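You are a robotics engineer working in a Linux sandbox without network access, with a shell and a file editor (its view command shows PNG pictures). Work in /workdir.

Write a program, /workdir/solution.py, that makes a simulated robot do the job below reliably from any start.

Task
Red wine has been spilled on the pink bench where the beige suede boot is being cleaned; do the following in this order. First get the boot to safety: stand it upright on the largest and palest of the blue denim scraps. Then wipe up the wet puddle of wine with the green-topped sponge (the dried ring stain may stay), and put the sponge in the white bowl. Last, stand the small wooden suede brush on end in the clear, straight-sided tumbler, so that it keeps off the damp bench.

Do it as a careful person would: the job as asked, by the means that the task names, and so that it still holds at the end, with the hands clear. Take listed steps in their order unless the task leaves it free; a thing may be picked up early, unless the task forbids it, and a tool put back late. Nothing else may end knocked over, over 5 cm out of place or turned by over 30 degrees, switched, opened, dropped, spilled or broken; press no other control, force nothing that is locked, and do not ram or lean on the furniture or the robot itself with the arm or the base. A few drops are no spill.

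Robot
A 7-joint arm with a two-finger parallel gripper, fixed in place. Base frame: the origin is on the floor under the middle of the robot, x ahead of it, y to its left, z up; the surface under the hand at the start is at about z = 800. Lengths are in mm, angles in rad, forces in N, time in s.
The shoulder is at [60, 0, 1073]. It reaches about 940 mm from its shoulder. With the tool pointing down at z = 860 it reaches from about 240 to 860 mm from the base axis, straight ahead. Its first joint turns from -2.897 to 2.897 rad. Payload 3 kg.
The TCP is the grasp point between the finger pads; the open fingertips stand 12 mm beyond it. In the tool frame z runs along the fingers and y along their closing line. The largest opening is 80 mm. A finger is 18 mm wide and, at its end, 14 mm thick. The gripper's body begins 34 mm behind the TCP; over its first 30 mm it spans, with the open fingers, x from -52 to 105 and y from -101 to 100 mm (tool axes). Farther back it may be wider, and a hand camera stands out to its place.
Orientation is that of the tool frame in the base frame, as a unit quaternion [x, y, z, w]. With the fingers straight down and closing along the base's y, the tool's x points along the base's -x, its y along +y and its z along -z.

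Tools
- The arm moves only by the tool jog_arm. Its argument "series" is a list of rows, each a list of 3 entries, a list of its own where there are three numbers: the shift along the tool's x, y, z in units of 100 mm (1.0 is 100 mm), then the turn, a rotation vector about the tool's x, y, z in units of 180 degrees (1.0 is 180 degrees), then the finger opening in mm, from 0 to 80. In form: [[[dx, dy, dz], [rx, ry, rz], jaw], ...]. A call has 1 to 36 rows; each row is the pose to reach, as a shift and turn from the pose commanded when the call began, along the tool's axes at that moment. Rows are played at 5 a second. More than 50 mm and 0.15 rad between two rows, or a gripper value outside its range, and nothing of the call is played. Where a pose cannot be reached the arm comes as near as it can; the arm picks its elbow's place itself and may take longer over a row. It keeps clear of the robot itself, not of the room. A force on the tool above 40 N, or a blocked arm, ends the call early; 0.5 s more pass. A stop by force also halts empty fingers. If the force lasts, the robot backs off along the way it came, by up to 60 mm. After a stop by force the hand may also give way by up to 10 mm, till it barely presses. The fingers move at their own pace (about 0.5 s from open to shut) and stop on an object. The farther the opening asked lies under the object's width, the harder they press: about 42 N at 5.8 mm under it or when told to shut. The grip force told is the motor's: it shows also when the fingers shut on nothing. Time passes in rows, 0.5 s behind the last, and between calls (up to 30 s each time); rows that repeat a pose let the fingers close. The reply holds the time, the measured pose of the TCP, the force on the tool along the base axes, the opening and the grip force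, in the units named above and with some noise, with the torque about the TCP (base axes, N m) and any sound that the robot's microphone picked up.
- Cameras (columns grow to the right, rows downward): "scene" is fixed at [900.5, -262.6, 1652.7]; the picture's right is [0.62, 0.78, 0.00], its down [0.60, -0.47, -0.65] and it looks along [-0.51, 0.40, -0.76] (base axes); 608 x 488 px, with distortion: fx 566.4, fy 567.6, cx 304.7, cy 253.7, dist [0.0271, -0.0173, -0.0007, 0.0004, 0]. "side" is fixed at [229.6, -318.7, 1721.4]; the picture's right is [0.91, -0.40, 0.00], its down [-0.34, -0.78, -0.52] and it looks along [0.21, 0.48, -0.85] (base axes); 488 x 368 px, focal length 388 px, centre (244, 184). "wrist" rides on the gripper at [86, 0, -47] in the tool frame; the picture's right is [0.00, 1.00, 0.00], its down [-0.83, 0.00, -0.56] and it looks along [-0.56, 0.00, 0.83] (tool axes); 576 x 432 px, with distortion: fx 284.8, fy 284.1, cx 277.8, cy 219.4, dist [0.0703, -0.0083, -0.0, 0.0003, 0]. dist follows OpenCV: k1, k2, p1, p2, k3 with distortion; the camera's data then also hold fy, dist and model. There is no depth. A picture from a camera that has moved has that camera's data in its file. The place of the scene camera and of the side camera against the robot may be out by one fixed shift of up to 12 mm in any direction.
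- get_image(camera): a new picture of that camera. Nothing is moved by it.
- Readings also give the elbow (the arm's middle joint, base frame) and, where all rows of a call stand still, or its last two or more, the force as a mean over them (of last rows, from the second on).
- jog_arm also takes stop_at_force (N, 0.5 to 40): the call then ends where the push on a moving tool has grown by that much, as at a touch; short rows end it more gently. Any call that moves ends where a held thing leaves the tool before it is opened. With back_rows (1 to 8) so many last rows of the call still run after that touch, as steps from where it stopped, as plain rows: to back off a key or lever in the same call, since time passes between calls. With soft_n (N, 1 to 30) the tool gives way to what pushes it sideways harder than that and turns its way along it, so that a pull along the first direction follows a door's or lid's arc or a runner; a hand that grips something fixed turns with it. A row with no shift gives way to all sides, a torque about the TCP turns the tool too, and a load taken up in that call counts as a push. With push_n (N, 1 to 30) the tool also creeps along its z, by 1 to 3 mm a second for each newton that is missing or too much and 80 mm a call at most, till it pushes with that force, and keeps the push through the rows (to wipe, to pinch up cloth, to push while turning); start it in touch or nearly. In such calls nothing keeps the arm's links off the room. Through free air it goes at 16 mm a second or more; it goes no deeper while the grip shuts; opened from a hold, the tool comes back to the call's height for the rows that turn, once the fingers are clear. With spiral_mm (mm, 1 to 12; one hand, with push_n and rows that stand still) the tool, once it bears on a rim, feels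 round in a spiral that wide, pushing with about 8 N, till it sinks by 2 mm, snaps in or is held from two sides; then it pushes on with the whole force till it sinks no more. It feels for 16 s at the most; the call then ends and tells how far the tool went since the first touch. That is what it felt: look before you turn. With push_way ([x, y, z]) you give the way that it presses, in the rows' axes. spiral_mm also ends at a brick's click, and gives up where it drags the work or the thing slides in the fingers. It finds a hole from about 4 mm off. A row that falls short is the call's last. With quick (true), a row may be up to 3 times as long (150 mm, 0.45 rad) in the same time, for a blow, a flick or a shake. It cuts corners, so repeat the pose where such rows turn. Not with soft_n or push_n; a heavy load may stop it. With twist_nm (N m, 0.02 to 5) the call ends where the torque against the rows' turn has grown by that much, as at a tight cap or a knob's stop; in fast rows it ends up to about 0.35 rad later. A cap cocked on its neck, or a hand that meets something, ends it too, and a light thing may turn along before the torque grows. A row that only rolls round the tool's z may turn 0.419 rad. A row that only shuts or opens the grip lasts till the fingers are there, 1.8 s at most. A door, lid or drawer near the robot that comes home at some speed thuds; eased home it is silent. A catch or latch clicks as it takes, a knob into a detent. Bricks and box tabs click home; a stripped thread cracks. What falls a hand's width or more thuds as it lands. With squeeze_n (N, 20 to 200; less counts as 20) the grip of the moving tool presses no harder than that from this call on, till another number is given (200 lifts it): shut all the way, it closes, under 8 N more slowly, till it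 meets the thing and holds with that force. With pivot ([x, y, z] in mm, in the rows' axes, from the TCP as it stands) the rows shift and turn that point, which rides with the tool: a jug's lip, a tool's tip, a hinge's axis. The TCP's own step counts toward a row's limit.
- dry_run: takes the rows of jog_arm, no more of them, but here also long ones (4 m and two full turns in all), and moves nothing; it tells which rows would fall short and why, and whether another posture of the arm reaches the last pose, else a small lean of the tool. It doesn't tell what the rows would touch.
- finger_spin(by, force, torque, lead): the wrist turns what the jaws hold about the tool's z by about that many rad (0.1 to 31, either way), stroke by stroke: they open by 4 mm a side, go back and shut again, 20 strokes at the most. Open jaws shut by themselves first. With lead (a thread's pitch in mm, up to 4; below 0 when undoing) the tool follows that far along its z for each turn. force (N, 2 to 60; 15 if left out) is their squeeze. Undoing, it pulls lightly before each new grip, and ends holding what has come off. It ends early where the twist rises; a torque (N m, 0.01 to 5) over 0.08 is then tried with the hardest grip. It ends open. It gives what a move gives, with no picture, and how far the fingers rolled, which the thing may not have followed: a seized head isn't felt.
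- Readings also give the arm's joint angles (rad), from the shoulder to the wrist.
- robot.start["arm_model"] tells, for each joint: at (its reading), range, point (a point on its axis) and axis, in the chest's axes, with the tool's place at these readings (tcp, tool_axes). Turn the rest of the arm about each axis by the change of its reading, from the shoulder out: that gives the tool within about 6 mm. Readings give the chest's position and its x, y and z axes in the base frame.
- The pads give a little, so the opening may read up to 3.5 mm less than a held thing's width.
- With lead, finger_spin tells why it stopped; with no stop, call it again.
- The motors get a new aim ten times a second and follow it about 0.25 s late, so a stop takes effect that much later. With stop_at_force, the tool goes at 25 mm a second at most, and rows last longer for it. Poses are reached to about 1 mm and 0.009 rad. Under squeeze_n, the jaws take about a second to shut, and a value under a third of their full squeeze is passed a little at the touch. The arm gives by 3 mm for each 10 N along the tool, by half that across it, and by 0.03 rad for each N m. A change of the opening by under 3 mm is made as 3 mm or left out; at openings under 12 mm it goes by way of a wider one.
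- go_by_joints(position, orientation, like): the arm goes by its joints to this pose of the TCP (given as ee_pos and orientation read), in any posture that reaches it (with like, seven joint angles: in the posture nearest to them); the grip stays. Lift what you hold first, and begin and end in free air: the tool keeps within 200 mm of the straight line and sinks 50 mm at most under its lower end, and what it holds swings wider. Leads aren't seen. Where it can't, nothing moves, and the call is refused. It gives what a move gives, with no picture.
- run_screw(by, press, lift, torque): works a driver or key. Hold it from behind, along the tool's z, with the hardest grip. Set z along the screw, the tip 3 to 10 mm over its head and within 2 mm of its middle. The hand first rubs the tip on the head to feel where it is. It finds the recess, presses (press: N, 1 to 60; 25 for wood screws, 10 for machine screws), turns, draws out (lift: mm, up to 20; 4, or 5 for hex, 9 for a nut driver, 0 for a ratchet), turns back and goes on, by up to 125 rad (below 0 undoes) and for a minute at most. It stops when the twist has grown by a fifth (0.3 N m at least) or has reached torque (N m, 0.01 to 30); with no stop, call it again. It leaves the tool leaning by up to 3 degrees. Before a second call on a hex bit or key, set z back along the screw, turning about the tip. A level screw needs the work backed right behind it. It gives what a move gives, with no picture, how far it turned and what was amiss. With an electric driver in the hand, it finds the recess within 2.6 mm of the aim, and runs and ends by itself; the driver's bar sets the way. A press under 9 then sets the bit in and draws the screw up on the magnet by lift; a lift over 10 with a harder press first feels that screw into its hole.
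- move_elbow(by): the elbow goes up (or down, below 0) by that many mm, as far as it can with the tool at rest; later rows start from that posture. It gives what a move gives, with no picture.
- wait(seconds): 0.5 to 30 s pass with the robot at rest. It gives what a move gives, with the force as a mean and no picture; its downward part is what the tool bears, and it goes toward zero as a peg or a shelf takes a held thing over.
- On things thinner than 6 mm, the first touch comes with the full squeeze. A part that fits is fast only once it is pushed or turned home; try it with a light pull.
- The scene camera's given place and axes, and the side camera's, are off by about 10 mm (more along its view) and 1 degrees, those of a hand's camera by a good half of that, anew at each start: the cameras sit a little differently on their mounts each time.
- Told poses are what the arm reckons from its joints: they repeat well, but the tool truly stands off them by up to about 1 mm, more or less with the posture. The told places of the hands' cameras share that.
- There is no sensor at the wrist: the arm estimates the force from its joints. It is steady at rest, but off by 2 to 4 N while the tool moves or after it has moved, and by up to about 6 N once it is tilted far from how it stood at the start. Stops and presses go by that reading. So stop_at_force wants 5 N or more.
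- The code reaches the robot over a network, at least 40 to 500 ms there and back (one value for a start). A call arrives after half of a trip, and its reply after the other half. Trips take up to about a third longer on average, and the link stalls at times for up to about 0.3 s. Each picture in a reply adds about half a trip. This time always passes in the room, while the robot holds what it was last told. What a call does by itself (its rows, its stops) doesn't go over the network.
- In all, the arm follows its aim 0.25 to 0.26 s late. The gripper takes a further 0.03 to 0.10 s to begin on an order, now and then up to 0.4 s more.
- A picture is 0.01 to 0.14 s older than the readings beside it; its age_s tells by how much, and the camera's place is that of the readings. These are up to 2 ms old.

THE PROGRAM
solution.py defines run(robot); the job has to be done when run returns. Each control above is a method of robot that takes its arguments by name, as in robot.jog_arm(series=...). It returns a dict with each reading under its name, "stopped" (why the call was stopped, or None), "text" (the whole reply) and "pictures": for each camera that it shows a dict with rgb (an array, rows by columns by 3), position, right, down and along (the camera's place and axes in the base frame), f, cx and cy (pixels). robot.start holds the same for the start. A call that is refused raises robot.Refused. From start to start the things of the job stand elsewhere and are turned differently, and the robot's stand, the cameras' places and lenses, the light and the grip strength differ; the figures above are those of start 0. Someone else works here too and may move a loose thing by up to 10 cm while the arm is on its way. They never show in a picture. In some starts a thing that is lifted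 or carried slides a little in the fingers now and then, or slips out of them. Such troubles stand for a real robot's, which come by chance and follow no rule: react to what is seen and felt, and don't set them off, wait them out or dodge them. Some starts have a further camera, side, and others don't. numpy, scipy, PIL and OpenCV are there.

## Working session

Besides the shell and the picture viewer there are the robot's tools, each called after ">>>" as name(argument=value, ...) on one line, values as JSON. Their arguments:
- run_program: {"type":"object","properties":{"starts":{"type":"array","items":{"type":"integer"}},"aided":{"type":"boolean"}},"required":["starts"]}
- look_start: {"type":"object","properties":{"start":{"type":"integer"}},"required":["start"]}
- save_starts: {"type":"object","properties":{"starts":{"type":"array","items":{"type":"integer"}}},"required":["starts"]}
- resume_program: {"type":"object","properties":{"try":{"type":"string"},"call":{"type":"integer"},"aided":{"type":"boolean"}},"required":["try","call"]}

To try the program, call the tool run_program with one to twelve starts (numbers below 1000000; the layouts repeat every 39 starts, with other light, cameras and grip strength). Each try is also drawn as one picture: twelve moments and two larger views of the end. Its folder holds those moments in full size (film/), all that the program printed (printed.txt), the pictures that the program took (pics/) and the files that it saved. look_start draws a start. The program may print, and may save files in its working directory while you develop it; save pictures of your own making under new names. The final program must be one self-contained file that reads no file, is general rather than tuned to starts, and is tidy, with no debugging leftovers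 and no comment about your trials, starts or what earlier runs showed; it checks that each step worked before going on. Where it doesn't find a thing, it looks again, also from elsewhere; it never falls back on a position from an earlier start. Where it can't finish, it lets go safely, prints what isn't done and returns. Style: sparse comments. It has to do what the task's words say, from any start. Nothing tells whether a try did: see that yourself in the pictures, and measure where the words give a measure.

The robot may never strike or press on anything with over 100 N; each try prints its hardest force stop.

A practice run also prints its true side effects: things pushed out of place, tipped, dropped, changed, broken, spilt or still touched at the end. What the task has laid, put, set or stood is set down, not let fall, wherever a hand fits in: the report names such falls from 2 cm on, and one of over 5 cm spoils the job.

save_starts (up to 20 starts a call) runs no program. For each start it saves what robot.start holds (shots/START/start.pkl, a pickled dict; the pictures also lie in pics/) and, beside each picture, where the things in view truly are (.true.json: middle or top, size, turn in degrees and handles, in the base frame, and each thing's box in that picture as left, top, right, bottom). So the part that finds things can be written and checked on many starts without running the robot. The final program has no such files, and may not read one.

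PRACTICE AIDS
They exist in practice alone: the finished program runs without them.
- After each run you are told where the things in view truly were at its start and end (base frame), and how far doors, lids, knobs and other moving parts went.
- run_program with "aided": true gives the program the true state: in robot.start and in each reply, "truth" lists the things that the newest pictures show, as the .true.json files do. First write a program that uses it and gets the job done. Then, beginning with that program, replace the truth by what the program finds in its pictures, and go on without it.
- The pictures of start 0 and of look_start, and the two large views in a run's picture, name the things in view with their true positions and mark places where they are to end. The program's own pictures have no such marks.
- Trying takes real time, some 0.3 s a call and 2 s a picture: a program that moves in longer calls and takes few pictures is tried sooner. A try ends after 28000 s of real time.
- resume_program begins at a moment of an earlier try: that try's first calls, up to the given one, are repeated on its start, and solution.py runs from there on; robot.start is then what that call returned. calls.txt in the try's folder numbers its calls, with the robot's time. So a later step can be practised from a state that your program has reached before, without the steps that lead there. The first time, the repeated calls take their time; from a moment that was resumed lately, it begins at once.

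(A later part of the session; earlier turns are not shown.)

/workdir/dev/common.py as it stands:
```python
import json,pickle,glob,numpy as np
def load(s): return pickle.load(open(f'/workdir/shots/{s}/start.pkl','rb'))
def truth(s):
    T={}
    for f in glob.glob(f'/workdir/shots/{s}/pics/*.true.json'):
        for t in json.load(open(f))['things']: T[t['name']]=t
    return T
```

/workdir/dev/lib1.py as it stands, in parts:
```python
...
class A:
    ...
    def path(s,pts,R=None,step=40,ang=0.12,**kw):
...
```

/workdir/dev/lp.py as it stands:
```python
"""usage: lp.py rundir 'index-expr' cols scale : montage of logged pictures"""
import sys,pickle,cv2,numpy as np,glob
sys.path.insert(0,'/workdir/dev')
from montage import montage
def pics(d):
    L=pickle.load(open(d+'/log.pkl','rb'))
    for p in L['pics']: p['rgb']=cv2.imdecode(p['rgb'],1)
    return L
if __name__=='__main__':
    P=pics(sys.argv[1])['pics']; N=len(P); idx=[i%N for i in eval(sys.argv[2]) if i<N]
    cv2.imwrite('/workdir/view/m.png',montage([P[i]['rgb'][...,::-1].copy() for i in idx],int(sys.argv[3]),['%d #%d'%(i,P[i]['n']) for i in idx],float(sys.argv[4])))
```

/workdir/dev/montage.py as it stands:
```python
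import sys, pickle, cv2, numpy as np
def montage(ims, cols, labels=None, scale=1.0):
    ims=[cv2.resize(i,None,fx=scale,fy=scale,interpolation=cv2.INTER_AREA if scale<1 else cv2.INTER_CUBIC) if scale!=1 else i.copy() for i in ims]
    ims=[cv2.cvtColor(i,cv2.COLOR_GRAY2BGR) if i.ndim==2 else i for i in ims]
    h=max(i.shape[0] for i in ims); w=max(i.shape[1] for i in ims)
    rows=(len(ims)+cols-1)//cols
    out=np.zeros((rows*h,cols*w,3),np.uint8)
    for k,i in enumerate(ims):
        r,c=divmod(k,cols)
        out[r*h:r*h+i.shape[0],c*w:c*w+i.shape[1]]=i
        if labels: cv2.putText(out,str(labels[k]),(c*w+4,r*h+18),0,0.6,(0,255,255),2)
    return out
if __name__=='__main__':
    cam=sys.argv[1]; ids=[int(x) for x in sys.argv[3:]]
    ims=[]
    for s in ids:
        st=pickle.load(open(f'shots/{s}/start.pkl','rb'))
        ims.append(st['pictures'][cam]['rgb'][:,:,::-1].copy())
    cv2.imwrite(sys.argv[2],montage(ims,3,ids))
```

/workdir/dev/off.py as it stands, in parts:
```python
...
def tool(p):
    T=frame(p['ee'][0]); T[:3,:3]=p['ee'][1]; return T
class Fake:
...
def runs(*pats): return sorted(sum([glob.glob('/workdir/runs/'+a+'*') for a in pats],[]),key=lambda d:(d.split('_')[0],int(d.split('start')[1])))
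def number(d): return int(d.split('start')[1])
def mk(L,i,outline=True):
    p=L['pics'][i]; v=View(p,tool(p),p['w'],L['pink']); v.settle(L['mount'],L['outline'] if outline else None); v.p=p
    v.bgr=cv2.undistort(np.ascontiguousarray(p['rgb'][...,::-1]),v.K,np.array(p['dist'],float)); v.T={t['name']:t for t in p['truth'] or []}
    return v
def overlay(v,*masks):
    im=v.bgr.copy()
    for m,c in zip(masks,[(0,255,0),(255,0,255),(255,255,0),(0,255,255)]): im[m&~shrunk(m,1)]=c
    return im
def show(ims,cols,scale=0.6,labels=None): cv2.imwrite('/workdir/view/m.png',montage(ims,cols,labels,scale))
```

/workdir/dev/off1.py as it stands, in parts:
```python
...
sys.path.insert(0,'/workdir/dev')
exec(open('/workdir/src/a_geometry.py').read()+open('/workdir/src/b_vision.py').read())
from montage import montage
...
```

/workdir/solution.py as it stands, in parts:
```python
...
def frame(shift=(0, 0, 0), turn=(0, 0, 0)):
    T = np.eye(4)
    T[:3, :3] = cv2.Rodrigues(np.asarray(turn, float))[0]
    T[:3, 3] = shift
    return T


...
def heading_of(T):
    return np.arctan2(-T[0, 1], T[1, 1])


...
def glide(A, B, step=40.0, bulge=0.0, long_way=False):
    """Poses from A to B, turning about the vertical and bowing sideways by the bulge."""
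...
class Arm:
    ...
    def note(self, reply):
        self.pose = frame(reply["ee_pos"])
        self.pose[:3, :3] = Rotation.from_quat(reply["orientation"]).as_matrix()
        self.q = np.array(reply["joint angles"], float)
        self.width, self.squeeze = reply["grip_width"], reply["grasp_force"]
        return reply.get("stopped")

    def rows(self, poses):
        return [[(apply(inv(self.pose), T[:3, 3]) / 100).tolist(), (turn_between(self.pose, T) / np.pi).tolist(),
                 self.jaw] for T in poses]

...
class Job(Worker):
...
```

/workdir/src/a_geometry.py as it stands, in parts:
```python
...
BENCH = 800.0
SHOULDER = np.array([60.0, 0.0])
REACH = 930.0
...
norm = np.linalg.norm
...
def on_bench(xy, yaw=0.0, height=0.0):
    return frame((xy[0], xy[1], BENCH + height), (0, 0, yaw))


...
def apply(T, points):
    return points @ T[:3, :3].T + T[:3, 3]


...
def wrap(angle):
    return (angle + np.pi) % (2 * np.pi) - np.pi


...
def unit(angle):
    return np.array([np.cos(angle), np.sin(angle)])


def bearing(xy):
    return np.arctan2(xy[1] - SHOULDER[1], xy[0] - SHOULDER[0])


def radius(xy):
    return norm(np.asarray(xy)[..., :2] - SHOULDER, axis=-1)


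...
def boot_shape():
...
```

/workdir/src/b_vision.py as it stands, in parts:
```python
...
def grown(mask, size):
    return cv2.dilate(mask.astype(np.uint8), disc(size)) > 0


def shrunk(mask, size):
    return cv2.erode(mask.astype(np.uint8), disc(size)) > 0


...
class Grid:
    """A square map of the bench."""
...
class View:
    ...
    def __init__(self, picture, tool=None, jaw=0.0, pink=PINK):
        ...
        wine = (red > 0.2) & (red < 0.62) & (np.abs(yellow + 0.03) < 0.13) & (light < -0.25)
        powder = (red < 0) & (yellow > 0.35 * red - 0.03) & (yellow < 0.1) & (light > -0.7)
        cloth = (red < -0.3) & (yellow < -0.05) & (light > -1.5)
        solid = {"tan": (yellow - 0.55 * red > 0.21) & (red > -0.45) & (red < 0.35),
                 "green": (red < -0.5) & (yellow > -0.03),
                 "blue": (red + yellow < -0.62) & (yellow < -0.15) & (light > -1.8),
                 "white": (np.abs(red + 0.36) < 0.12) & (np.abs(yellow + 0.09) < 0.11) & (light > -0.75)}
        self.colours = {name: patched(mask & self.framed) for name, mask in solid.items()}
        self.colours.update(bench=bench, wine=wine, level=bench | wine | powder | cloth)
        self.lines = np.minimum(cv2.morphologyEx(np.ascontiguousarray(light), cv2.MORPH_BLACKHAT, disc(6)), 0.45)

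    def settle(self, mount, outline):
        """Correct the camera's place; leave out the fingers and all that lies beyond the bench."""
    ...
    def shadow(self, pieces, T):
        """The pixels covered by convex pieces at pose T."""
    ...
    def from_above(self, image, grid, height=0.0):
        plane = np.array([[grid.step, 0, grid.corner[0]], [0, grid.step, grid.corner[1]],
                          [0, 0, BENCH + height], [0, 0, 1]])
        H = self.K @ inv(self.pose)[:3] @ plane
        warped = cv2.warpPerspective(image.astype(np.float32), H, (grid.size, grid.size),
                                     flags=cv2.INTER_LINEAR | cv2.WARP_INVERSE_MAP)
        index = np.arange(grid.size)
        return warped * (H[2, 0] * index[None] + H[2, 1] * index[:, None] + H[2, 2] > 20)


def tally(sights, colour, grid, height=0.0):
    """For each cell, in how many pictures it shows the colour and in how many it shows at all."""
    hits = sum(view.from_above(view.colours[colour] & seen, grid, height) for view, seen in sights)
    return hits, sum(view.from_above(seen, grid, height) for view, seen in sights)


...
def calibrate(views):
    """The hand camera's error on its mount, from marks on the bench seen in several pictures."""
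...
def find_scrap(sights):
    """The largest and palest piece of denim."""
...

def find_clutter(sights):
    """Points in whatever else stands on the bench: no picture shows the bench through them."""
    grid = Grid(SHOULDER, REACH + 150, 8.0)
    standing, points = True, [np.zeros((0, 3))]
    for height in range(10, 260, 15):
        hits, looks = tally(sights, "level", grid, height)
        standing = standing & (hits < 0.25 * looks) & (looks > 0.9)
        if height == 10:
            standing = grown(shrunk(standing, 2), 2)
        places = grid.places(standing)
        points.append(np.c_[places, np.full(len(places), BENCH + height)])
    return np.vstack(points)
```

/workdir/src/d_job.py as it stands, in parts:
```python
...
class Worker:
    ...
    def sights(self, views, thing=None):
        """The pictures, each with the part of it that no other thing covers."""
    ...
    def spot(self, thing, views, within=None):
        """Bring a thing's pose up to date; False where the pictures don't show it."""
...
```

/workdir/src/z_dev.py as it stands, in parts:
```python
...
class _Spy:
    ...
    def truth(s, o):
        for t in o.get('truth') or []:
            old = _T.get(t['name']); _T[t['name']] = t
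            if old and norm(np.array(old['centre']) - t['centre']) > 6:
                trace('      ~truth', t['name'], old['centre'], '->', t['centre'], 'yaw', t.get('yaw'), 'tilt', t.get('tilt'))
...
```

```bash
cd /workdir && grep -v pic runs/010_start8/trace.txt | sed 's/ q \[.*\]//' | cut -c1-200 | sed -n '/hold boot/,/watch pale/p' | head -14; grep -v pic runs/010_start8/trace.txt | sed 's/ q \[.*\]//' | cut -c1-200 | grep -A8 "watch pale" | head -12; for s in 2 3 4 5 6 7 8; do echo $s; grep "^ *[0-9.]* hold" runs/010_start$s/trace.txt | awk '{$1="";$2=""; printf "%s;", $0}'; echo; done
```

```text
  35.5 hold boot <0.9 -0.7 7.1 -1.7 -0.6 -1.3> 0.89 0.90
  35.5    choose 1200 evals 1 cost 3.31 strain 0.00 0 0 False cpu 0.0
  39.7   #25 jog 14 [559 287 994] h28 t4 F [1.7, -1.1, 0.4] w 10.10 28.20 
  39.7       ~truth suede boot [636.0, -26.0, 919.0] -> [530.0, 259.0, 908.0] yaw 135.00 tilt 26
  39.7 hold boot <12.3 -6.5 27.7 3.4 -1.2 3.3> 0.35 0.25
  39.7 carry cpu 0.1
  39.7 spot pale denim scrap False <557.0 293.1 800.0 0.0 0.0 178.5> err [-85.   -9.9] yaw  m 0.00 cpu 0.1
  39.7 watch pale denim scrap inf cpu 0.2
  39.7 watch pale denim scrap inf cpu 0.2
  42.1   #28 jog 9 stop_at_force=6 [560 286 994] h28 t4 F [2.5, -0.1, 0.2] w 10.10 27.90 stopped in row 3: the force on the tool changed by as much as was aske stopped in row 3=the force on the tool c
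  43.6   #29 jog 3 [560 286 994] h28 t4 F [1.3, -0.1, 0.3] w 52.10 0.70 
  43.6       ~truth suede boot [530.0, 259.0, 908.0] -> [549.0, 249.0, 897.0] yaw 178.00 tilt 6
  43.6       ~truth pale denim scrap [642.0, 303.0, 801.0] -> [656.0, 334.0, 801.0] yaw None tilt None
  45.0   #30 jog 3 [ 559  286 1109] h28 t4 F [-0.5, -1.1, -0.5] w 51.80 0.00 
  45.0       ~truth suede boot [549.0, 249.0, 897.0] -> [548.0, 241.0, 894.0] yaw -180.00 tilt 0
  45.0 spot boot True <549.7 240.0 800.0 -0.0 -0.0 -179.6> err [ 1.7 -1. ] yaw 0 m 0.97 cpu 0.3
  45.0 watch boot 175.64 cpu 0.4
--
  45.0 watch pale denim scrap inf cpu 0.2
  45.0    choose 54 evals 2 cost 0.56 strain 0.07 <0.0 0.0 22.0 0.0 180.0 0.0> 0 cpu 0.0
2
  boot <-7.2 -2.4 11.2 -1.7 1.1 -2.3> 0.87 0.88;  boot <-3.7 -1.4 9.7 -2.1 0.5 -3.2> 0.91 0.88;  sponge <5.8 -0.2 0.1 -0.0 -0.9 0.8> 0.97 0.63;  sponge <6.8 -2.0 0.1 -0.2 -0.8 5.8> 0.93 0.60;  sponge <6.7 -0.1 0.1 -0.0 -1.0 0.3> 0.92 0.50;  sponge <6.0 -0.2 0.1 -0.0 -0.9 -0.0> 0.97 0.54;  brush <-1.2 -0.0 1.9 0.3 -1.0 -0.2> 1.00 1.00;  brush <-1.7 -0.3 3.8 -0.0 -0.3 -0.1> 1.00 1.00;
3
  boot <5.8 -1.9 1.3 -3.2 -0.6 -5.4> 0.91 0.89;  boot <3.9 -1.9 4.8 -2.4 -0.8 -5.2> 0.93 0.90;  sponge <3.1 -1.7 0.0 -0.1 -0.5 3.2> 0.97 0.84;  sponge <3.8 -0.8 0.0 -0.1 -0.6 1.7> 0.97 0.77;  sponge <4.2 -0.6 0.0 -0.0 -0.6 0.7> 0.91 0.62;  sponge <4.0 0.2 0.0 0.0 -0.6 -0.1> 0.98 0.76;  brush <-1.1 0.6 2.3 0.2 -0.5 -0.3> 1.00 1.00;  brush <-1.6 0.6 2.8 0.3 -0.3 -0.0> 0.99 0.99;
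4
  boot <6.8 4.0 2.1 3.7 -0.4 7.9> 0.93 0.87;  boot <3.8 4.0 3.7 2.6 -0.3 6.8> 0.92 0.86;  sponge <5.4 0.5 0.0 0.0 -0.7 -0.1> 0.97 0.52;  sponge <6.0 0.1 0.0 -0.0 -0.8 0.9> 0.95 0.57;  sponge <5.6 0.5 0.0 0.0 -0.7 -1.0> 0.95 0.58;  sponge <6.2 1.3 0.1 0.1 -0.6 -5.2> 0.97 0.45;  brush <-0.9 0.5 1.6 0.1 -0.6 -0.1> 1.00 1.00;  brush <-1.5 1.0 2.9 0.1 0.4 -0.3> 1.00 1.00;
5
  boot <-3.6 -2.7 7.3 -2.8 2.5 -4.4> 0.90 0.83;  boot <-10.1 -1.3 11.0 -0.0 2.4 -0.4> 0.87 0.84;  sponge <4.3 -0.3 0.0 -0.0 -0.5 2.4> 0.98 0.80;  sponge <5.3 -1.5 0.1 -0.2 -0.6 6.2> 0.98 0.74;  sponge <6.0 -0.4 0.1 -0.1 -0.7 3.0> 0.98 0.67;  sponge <5.2 0.2 0.1 -0.0 -0.6 2.1> 0.98 0.70;  brush <-2.1 1.1 1.5 0.1 -0.6 -0.1> 1.00 1.00;  brush <-3.9 1.2 2.6 0.4 0.5 -0.0> 1.00 1.00;
6
  boot <2.3 -2.2 5.7 -3.1 0.4 -4.2> 0.92 0.85;  boot <3.1 -1.8 5.4 -3.1 0.2 -5.1> 0.93 0.87;  sponge <7.4 0.7 0.1 0.0 -0.8 0.1> 0.93 0.62;  sponge <7.3 0.7 0.1 0.0 -0.8 0.8> 0.91 0.63;  sponge <7.6 1.2 0.1 0.1 -0.8 -0.9> 0.87 0.53;  sponge <7.6 0.9 0.1 0.0 -0.9 3.0> 0.92 0.60;  brush <0.8 1.0 0.5 -0.0 -1.1 0.1> 1.00 1.00;  brush <0.8 0.7 1.9 -0.3 -0.8 0.1> 1.00 1.00;
7
  boot <-6.7 1.9 13.4 2.1 1.0 1.9> 0.84 0.87;  boot <-7.9 1.8 10.4 -0.0 1.2 1.8> 0.89 0.86;  sponge <6.1 1.1 0.1 0.1 -0.8 -0.9> 0.97 0.66;  sponge <5.3 1.2 0.1 0.1 -0.7 -1.4> 0.97 0.73;
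8
  boot <0.9 -0.7 7.1 -1.7 -0.6 -1.3> 0.89 0.90;  boot <12.3 -6.5 27.7 3.4 -1.2 3.3> 0.35 0.25;  sponge <4.4 0.2 0.0 0.0 -0.7 -1.5> 0.98 0.71;  sponge <4.4 -0.1 0.0 0.0 -0.7 -1.5> 0.97 0.71;  sponge <3.9 0.3 0.0 0.0 -0.6 -1.2> 0.98 0.76;  sponge <4.3 -0.9 0.0 -0.0 -0.7 -1.7> 0.96 0.64;
```

```bash
cd /workdir && python3 dev/lp.py runs/010_start8 '[9,10,11,13]' 4 0.7; python3 - <<'E'
import cv2,glob
a=cv2.imread('/workdir/view/m.png'); fs=sorted(glob.glob('/workdir/runs/010_start8/film/*')); print([f.split('/')[-1] for f in fs])
import sys; sys.path.insert(0,'/workdir/dev')
from montage import montage
b=montage([cv2.imread(f) for f in fs[2:6]],4,None,0.663); w=min(a.shape[1],b.shape[1])
import numpy as np
cv2.imwrite('/workdir/view/m.png',np.vstack([a[:,:w],b[:,:w]]))
E
grep -n "#2[2-5] " runs/010_start8/trace.txt | cut -c1-200; head -30 runs/010_start8/calls.txt | tail -8 | cut -c1-200
```

```text
['00_0s.png', '01_5s.png', '02_16s.png', '03_25s.png', '04_32s.png', '05_45s.png', '06_50s.png', '07_64s.png', '08_74s.png', '09_79s.png', '10_90s.png', '11_92s.png']
37:  34.1   #22 jog 3 [644 -30 968] h90 t4 F [0.9, -0.1, 1.4] w 16.80 27.50 q [-0.1  0.3  0.   2.  -0.   1.  -1.6] 
38:  35.5   #23 jog 3 [643 -30 993] h90 t4 F [-0.7, 0.1, -5.4] w 16.30 27.60 q [-0.1  0.2  0.   2.  -0.   1.  -1.6] 
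40:  35.5   #24 pic 10 wrist
43:  39.7   #25 jog 14 [559 287 994] h28 t4 F [1.7, -1.1, 0.4] w 10.10 28.20 q [ 0.3  0.2  0.2  2.1  0.1  0.9 -0. ] 
23 35.5 s jog_arm
24 35.8 s get_image
25 39.7 s jog_arm
26 40.0 s get_image
27 40.4 s get_image
28 42.1 s jog_arm
29 43.6 s jog_arm
30 45.0 s jog_arm
```

View /workdir/view/m.png

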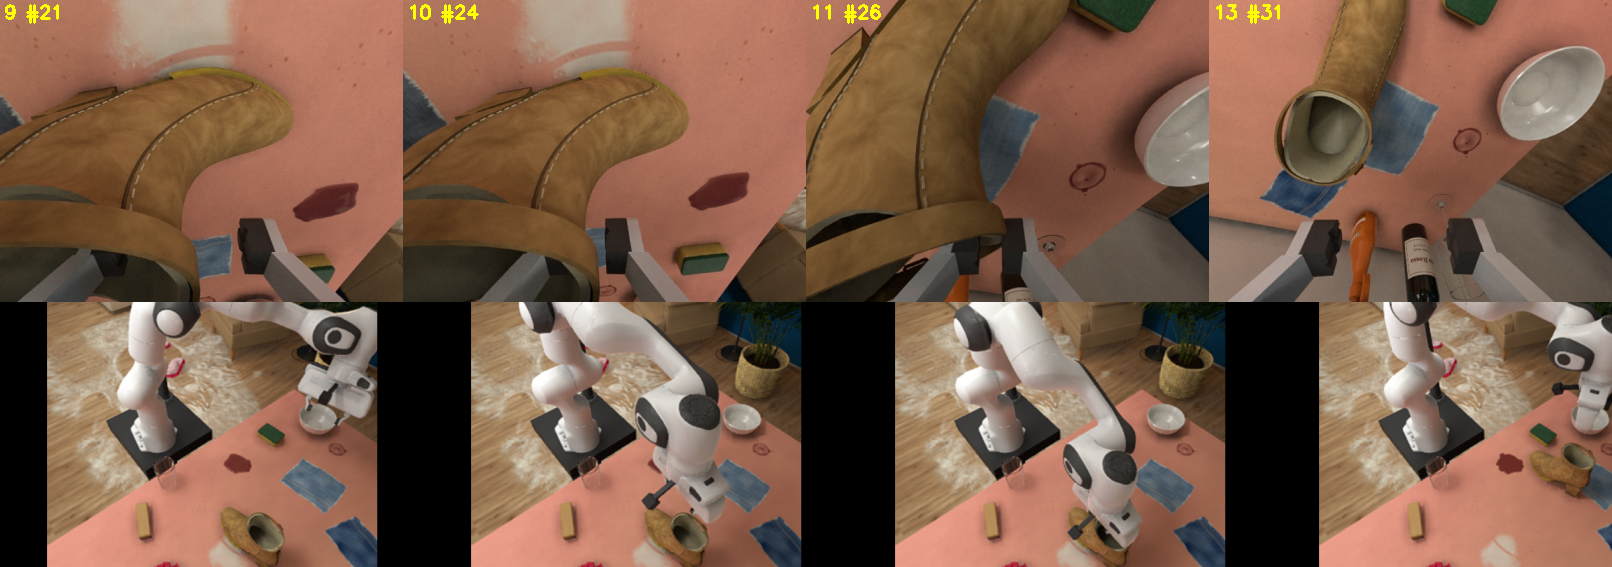

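```bash
cd /workdir && cat src/[a-d]_*.py > solution.py && cat >> solution.py <<'E'

def run(robot):
    a=Arm(robot); a.jaw=0.0
    G=frame((559-643,287+30,0))@a.pose; G[:3,:3]=(frame(turn=(0,0,np.radians(-62)))@a.pose)[:3,:3]
    P=glide(a.pose,G,32)
    for k in range(0,len(P),2):
        o=robot.jog_arm(series=a.rows(P[k:k+2])); a.note(o)
        t=[t for t in o['truth'] if t['name']=='suede boot'][0]
        print(o['time_s'],np.round(a.pose[:3,3]),round(np.degrees(heading_of(a.pose))),a.width,a.squeeze,t['centre'],t['yaw'],t['tilt'],t['foot_top_z'],o['stopped'])
E
```

```text
(no output)
```

>>> resume_program(try="runs/010_start8", call=24, aided=true)

```text
start 8: the program ran to its end; ended at 43 s after 6 calls; force stops 0; side effects: suede boot is still touched; sponge was laid on the spill, not wiped over it; picture: runs/011_start8/film.png
truly, at the start (base frame, mm): suede boot middle [638.0, -27.0, 894.0], turned 176.0 degrees; pale denim scrap middle [642.0, 303.0, 801.0], its own corners [[555.0, 216.0, 801.0], [741.0, 236.0, 802.0], [728.0, 384.0, 801.0], [542.0, 364.0, 801.0]], 100% lying open; sponge middle [390.0, 342.0, 816.0]; white bowl middle [465.0, 530.0, 831.0], turned 160.0 degrees; suede brush middle [382.0, -249.0, 816.0], turned 155.0 degrees; tumbler middle [301.0, -102.0, 855.0], turned 93.0 degrees
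truly, at the end (base frame, mm): suede boot middle [527.0, 249.0, 910.0], turned 136.0 degrees; pale denim scrap middle [642.0, 303.0, 801.0], its own corners [[555.0, 216.0, 801.0], [741.0, 236.0, 802.0], [728.0, 384.0, 801.0], [542.0, 364.0, 801.0]], 100% lying open; sponge middle [390.0, 342.0, 816.0]; white bowl middle [465.0, 530.0, 831.0], turned 160.0 degrees; suede brush middle [382.0, -249.0, 816.0], turned 155.0 degrees; tumbler middle [301.0, -102.0, 855.0], turned 93.0 degrees; shoe care drawer middle [470.0, 283.0, 673.0], slid to 0.0 (shut 0.0, open 340.0); small spray bottle trigger middle [888.0, 400.0, 980.0], turned to -0.0 degrees (shut 0.0, open 20.0); wine glass middle [790.0, 560.0, 902.0], turned 0.0 degrees; dark denim scrap middle [873.0, 232.0, 801.0], its own corners [[774.0, 189.0, 801.0], [936.0, 148.0, 801.0], [971.0, 272.0, 801.0], [808.0, 312.0, 801.0]], 100% lying open; small spray bottle middle [919.0, 400.0, 912.0], turned 0.0 degrees
truly, parts that move: small spray bottle trigger turns from 0 (shut) to 20 (open) degrees: -0 at the start, -0 to -0 on the way, -0 at the end; shoe care drawer slides from 0 (shut) to 340 (open) mm: 0 at the start, 0 to 0 on the way, 0 at the end; craft drawer slides from 0 (shut) to 340 (open) mm: 0 at the start, 0 to 0 on the way, 0 at the end
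37.1 [631.  23. 996.] 80 10.8 28.1 [624.0, 19.0, 898.0] 178.0 3 [797.0, 999.0] None
38.3 [616.  76. 995.] 69 10.3 27.8 [601.0, 59.0, 900.0] 169.0 10 [799.0, 1002.0] None
39.5 [601. 130. 994.] 59 10.1 28.3 [589.0, 89.0, 909.0] 164.0 28 [787.0, 1030.0] None
40.7 [586. 182. 988.] 49 9.8 28.2 [570.0, 129.0, 910.0] 159.0 38 [783.0, 1037.0] None
42.0 [573. 234. 993.] 38 9.1 27.9 [547.0, 190.0, 910.0] 146.0 34 [784.0, 1035.0] None
43.2 [560. 288. 993.] 28 9.1 28.1 [527.0, 249.0, 910.0] 136.0 34 [784.0, 1035.0] None
```

```bash
cd /workdir && python3 - <<'E'
exec(open('/workdir/dev/off.py').read())
B=boot_shape()
ims=[];lab=[]
for d,idx in (('010_start4',[9,10]),('010_start8',[9,10]),('010_start7',[9,10])):
    L=pics('/workdir/runs/'+d)
    for i in idx:
        v=mk(L,i); t=v.T['suede boot']; T=on_bench(t['centre'],np.radians(t['yaw']),t['centre'][2]-894); print(t['centre'],t['yaw'],t['foot_top_z'],v.tool[:3,3],v.p['position'],v.p.get('age_s'))
        ims.append(overlay(v,v.colours['tan']&v.seen,v.shadow(B.pieces,T))); lab.append(d[4:]+' %d'%i)
show([ims[k] for k in (0,2,4,1,3,5)],3,0.9,[lab[k] for k in (0,2,4,1,3,5)])
E
```

```text
[696.0, 23.0, 894.0] 24.0 [799.0, 989.0] [687.7  19.1 967.3] [ 716.9  -62.8 1015.8] 0.042
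[695.0, 22.0, 919.0] 23.0 [823.0, 1014.0] [688.6  18.9 992.3] [ 717.5  -63.5 1040.9] 0.043
[638.0, -27.0, 894.0] 176.0 [799.0, 989.0] [644.  -30.2 968.1] [ 648.4 -117.  1016.3] 0.037
[636.0, -26.0, 919.0] 175.0 [823.0, 1014.0] [643.4 -29.5 992.9] [ 648.1 -116.4 1041.1] 0.036
[595.0, 479.0, 894.0] 48.0 [799.0, 989.0] [591.1 474.  966.8] [ 650.3  410.  1014.9] 0.072
[596.0, 479.0, 919.0] 47.0 [824.0, 1014.0] [591.9 473.8 991.5] [ 651.   410.2 1039.9] 0.079
```

View /workdir/view/m.png

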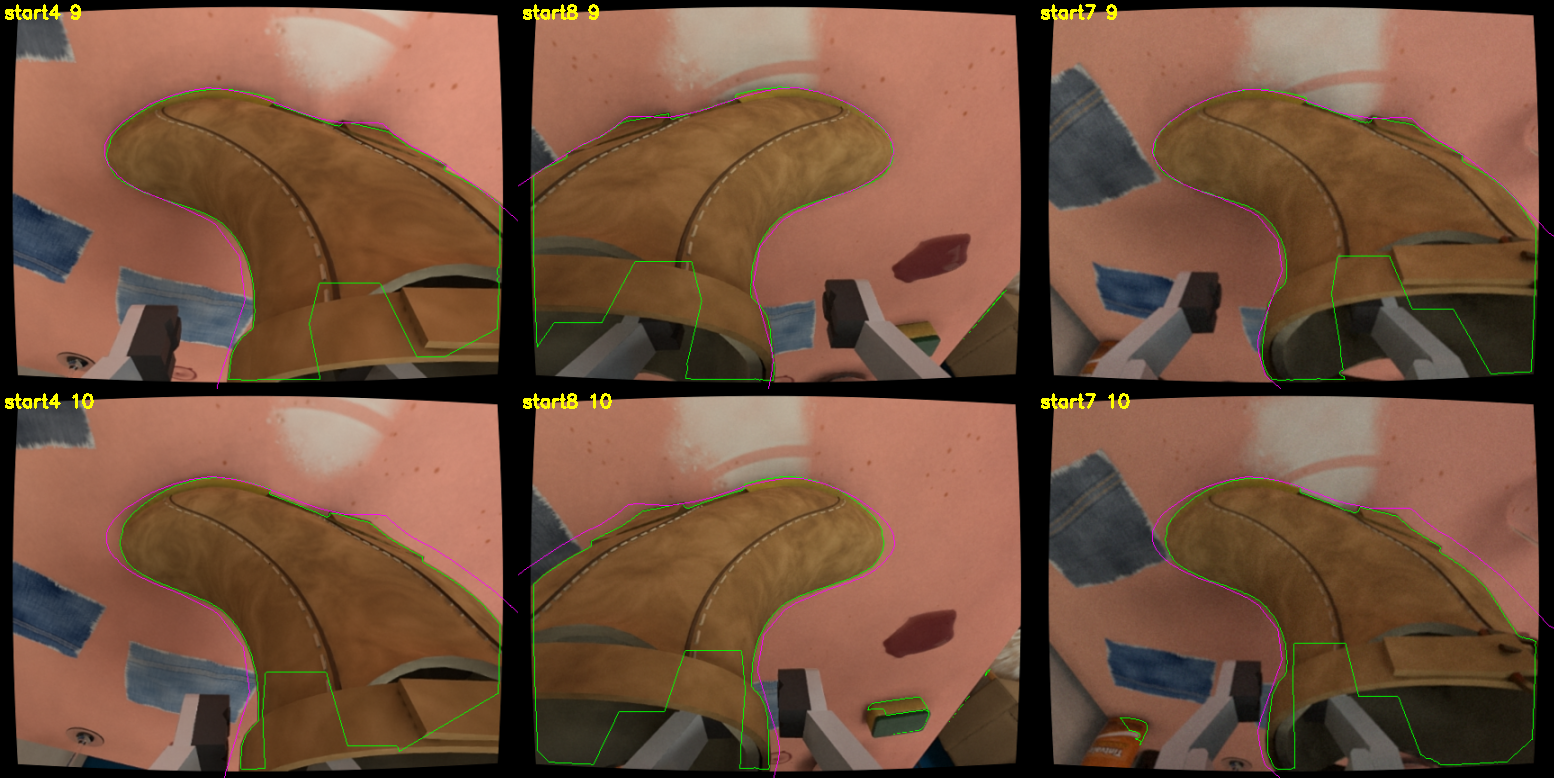

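```bash
cd /workdir && cat >> dev/off.py <<'E'
def worker(d,n=7):
    L=pics(d); w=Job(Fake(number(d))); w.mount,w.outline,w.pink=L['mount'],L['outline'],L['pink']
    V=[mk(L,i) for i in range(n)]; w.settle(V)
    for t in w.things: w.spot(t,V)
    return w,V,L
def topmap(V,C,centre=None,half=520,step=2.4):
    g=Grid(centre,half,step); im=np.stack([sum(v.from_above(v.bgr[...,c]*v.seen,g) for v in V)/np.maximum(sum(v.from_above(v.seen,g) for v in V),1e-3) for c in range(3)],-1).astype(np.uint8)
    px=lambda p:np.round((p[...,:2]-g.corner)/g.step).astype(np.int32)
    for c in C[np.argsort(C[:,2])]: cv2.circle(im,tuple(int(a) for a in px(c)),1,tuple(int(x) for x in cv2.applyColorMap(np.uint8([[min(255,(c[2]-800)*255/200)]]),cv2.COLORMAP_JET)[0,0]),-1)
    return im,px
E
python3 - <<'E'
exec(open('/workdir/dev/off.py').read())
ims=[]
for d in runs('010')[0:8]:
    w,V,L=worker(d); S=w.sights(V); C=find_clutter(S); sc=find_scrap(S); T=truth(number(d)); print(d[-7:],sc.pose[:2,3]-T['pale denim scrap']['centre'][:2],sc.face.half*2,len(C))
    im,px=topmap(V,C,SHOULDER+unit(bearing(w.boot.place))*560); ims.append(im)
show(ims,4,1.0)
E
```

```text
_start1 [0.4 2.1] [186.5 145.8] 6262
_start2 [-3.8  0.5] [185.5 145.4] 5044
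_start3 [0.  1.1] [186.4 147.5] 6483
_start4 [-1.7  1.4] [186.2 145.8] 9353
_start5 [-0.6  1.4] [183.6 146.4] 6701
_start6 [0.1 0.7] [186.7 147.1] 8217
_start7 [0.8 0.7] [186.6 145.9] 8605
_start8 [0.6 0.7] [186.8 145.9] 8425
```

View /workdir/view/m.png

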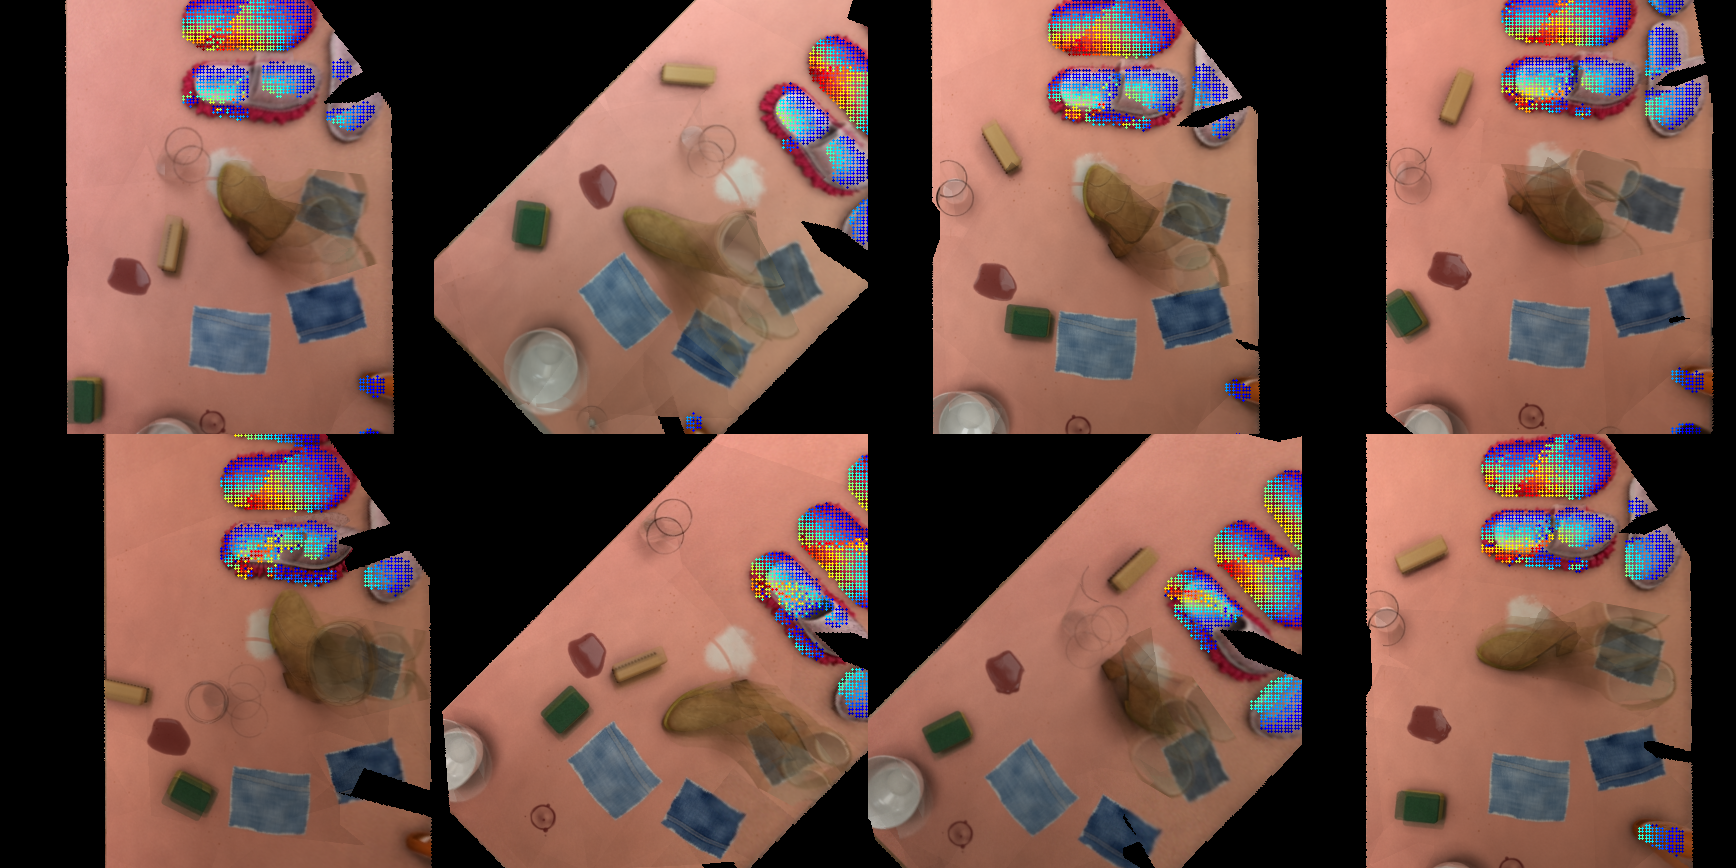

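```bash
cd /workdir && python3 - <<'E'
s=open('src/b_vision.py').read()
a=s.index("def find_clutter")
s=s[:a]+'''def find_clutter(sights):
    """Points in whatever else stands on the bench, up to the height at which the pictures agree on it."""
    grid, heights = Grid(SHOULDER, REACH + 100, 5.0), np.arange(0, 240, 12)
    standing, discord = True, []
    for height in heights:
        hits, looks = tally(sights, "level", grid, height + 6)
        standing = standing & (hits < 0.25 * looks) & (looks > 0.9)
        weights = [view.from_above(seen, grid, height)[..., None] for view, seen in sights]
        tones = [view.from_above(view.tones, grid, height) for view, _ in sights]
        total = np.maximum(sum(weights), 1e-3)
        mean = sum(w * t for w, t in zip(weights, tones)) / total
        spread = sum(w * np.abs(t - mean) for w, t in zip(weights, tones)) / np.maximum(total - 0.9, 0.1)
        spread = np.where(total[..., 0] > 1.5, np.minimum(spread.sum(-1), 0.5), 0.35)
        discord.append(np.where(standing, cv2.blur(spread, (7, 7)) + height / 2000, np.inf))
    footprint = ndimage.binary_fill_holes(grown(shrunk(np.isfinite(discord[0]), 3), 3))
    tops = ndimage.median_filter(heights[np.argmin(discord, 0)], 7) + 8
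    return np.vstack([np.c_[places, np.full(len(places), BENCH + height + 8)] for height in heights
                      for places in [grid.places(footprint & (tops > height))[::2]]])


'''
s=s.replace("        return warped * (H[2, 0] * index[None] + H[2, 1] * index[:, None] + H[2, 2] > 20)","        warped[H[2, 0] * index[None] + H[2, 1] * index[:, None] + H[2, 2] < 20] = 0\n        return warped")
s=s.replace("level=bench | wine | powder | cloth)","level=bench | powder | cloth, dark=light < -1.3)")
open('src/b_vision.py','w').write(s)
E
python3 - <<'E'
exec(open('/workdir/dev/off.py').read())
ims=[]
for d in runs('010')[0:8]:
    w,V,L=worker(d); S=w.sights(V); t=time.time(); C=find_clutter(S); print(d[-7:],len(C),time.time()-t, calibrate(V)[1])
    im,px=topmap(V,C,SHOULDER+unit(bearing(w.boot.place))*560); ims.append(im)
show(ims,4,1.0)
E
```

```text
_start1 3910 0.9816396236419678 1129
_start2 2378 0.9936606884002686 1266
_start3 3761 1.0199198722839355 1610
_start4 5555 1.0216107368469238 1440
_start5 4481 0.983574390411377 496
_start6 4412 0.9859468936920166 1274
_start7 4495 0.9781501293182373 687
_start8 4503 0.9967594146728516 1399
```

View /workdir/view/m.png

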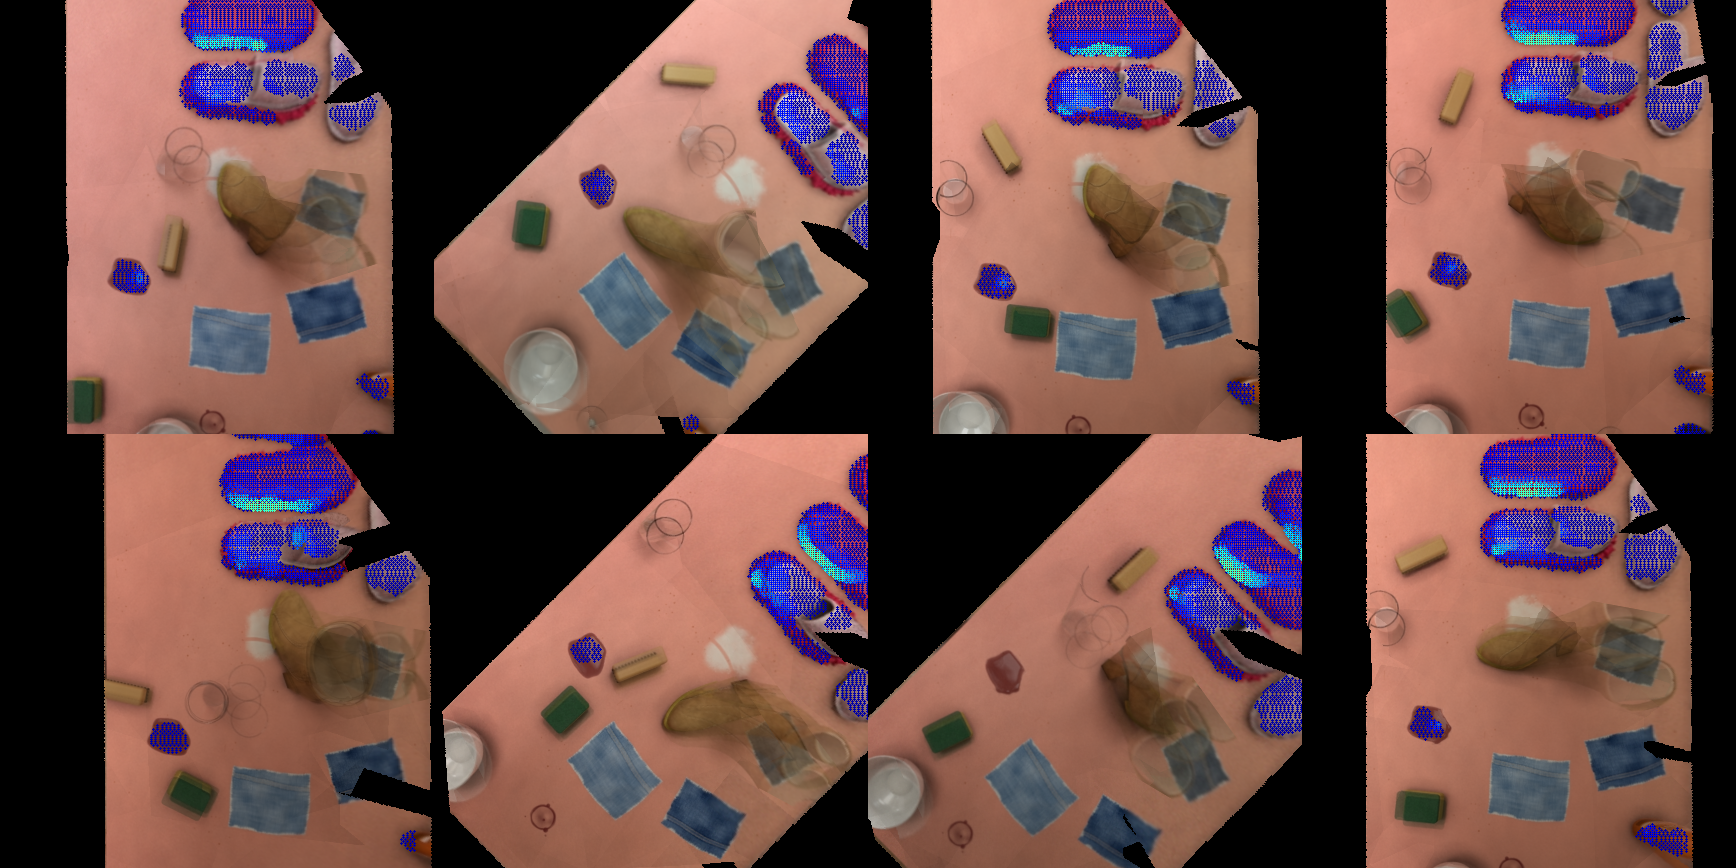

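```bash
cd /workdir && python3 - <<'E'
s=open('src/b_vision.py').read()
a=s.index("def find_clutter")
s=s[:a]+'''def find_clutter(sights):
    """Points on whatever else lies on the bench, taken as mounds over the places where no bench shows."""
    grid = Grid(SHOULDER, REACH + 100, 6.0)
    hits, looks = tally(sights, "level", grid, 8)
    covered = grown(shrunk((hits < 0.4 * looks) & (looks > 0.9), 1), 1)
    covered = ndimage.binary_fill_holes(shrunk(grown(covered, 3), 3))
    covered = grown(shrunk(covered, 3), 3)
    tops = np.minimum(25 + ndimage.distance_transform_edt(covered) * grid.step, 90)
    rim = grid.places(covered & ~shrunk(covered, 1))
    return np.vstack([np.c_[grid.places(covered), BENCH + tops[covered]], np.c_[rim, np.full(len(rim), BENCH + 12)]])


'''
s=s.replace("        warped[H[2, 0] * index[None] + H[2, 1] * index[:, None] + H[2, 2] < 20] = 0\n        return warped","        return warped * (H[2, 0] * index[None] + H[2, 1] * index[:, None] + H[2, 2] > 20)")
open('src/b_vision.py','w').write(s)
E
python3 - <<'E'
exec(open('/workdir/dev/off.py').read())
ims=[]
for d in runs('010')[0:8:2]:
    w,V,L=worker(d); S=w.sights(V); t=time.time(); C=find_clutter(S)
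    im,px=topmap(V,C,SHOULDER+unit(bearing(w.boot.place))*560); ims.append(im)
show(ims,4,1.0)
out=[]
for s in range(39):
    T=truth(s); c=np.array(T['pale denim scrap']['own_corners'])[:,:2]; e=c[1]-c[0]; a=np.arctan2(e[1],e[0])-np.arctan2(20,186)
    F=on_bench(T['pale denim scrap']['centre'],a); g=apply(F,np.array([148,257,0.]))[:2]; b=np.array(T['white bowl']['centre'][:2])
    out.append((round(norm(g-b)),s,round(np.degrees(wrap(np.arctan2(*(g-b)[::-1])-bearing(b)))),round(radius(b))))
print(sorted(out)[:12])
E
```

```text
[(162, 17, -28, 824), (193, 30, -24, 790), (198, 2, -25, 787), (210, 28, -54, 750), (228, 15, -29, 764), (253, 25, -47, 709), (253, 26, -13, 717), (292, 1, -41, 620), (294, 31, -42, 760), (295, 24, -48, 790), (310, 18, -41, 785), (326, 8, -47, 667)]
```

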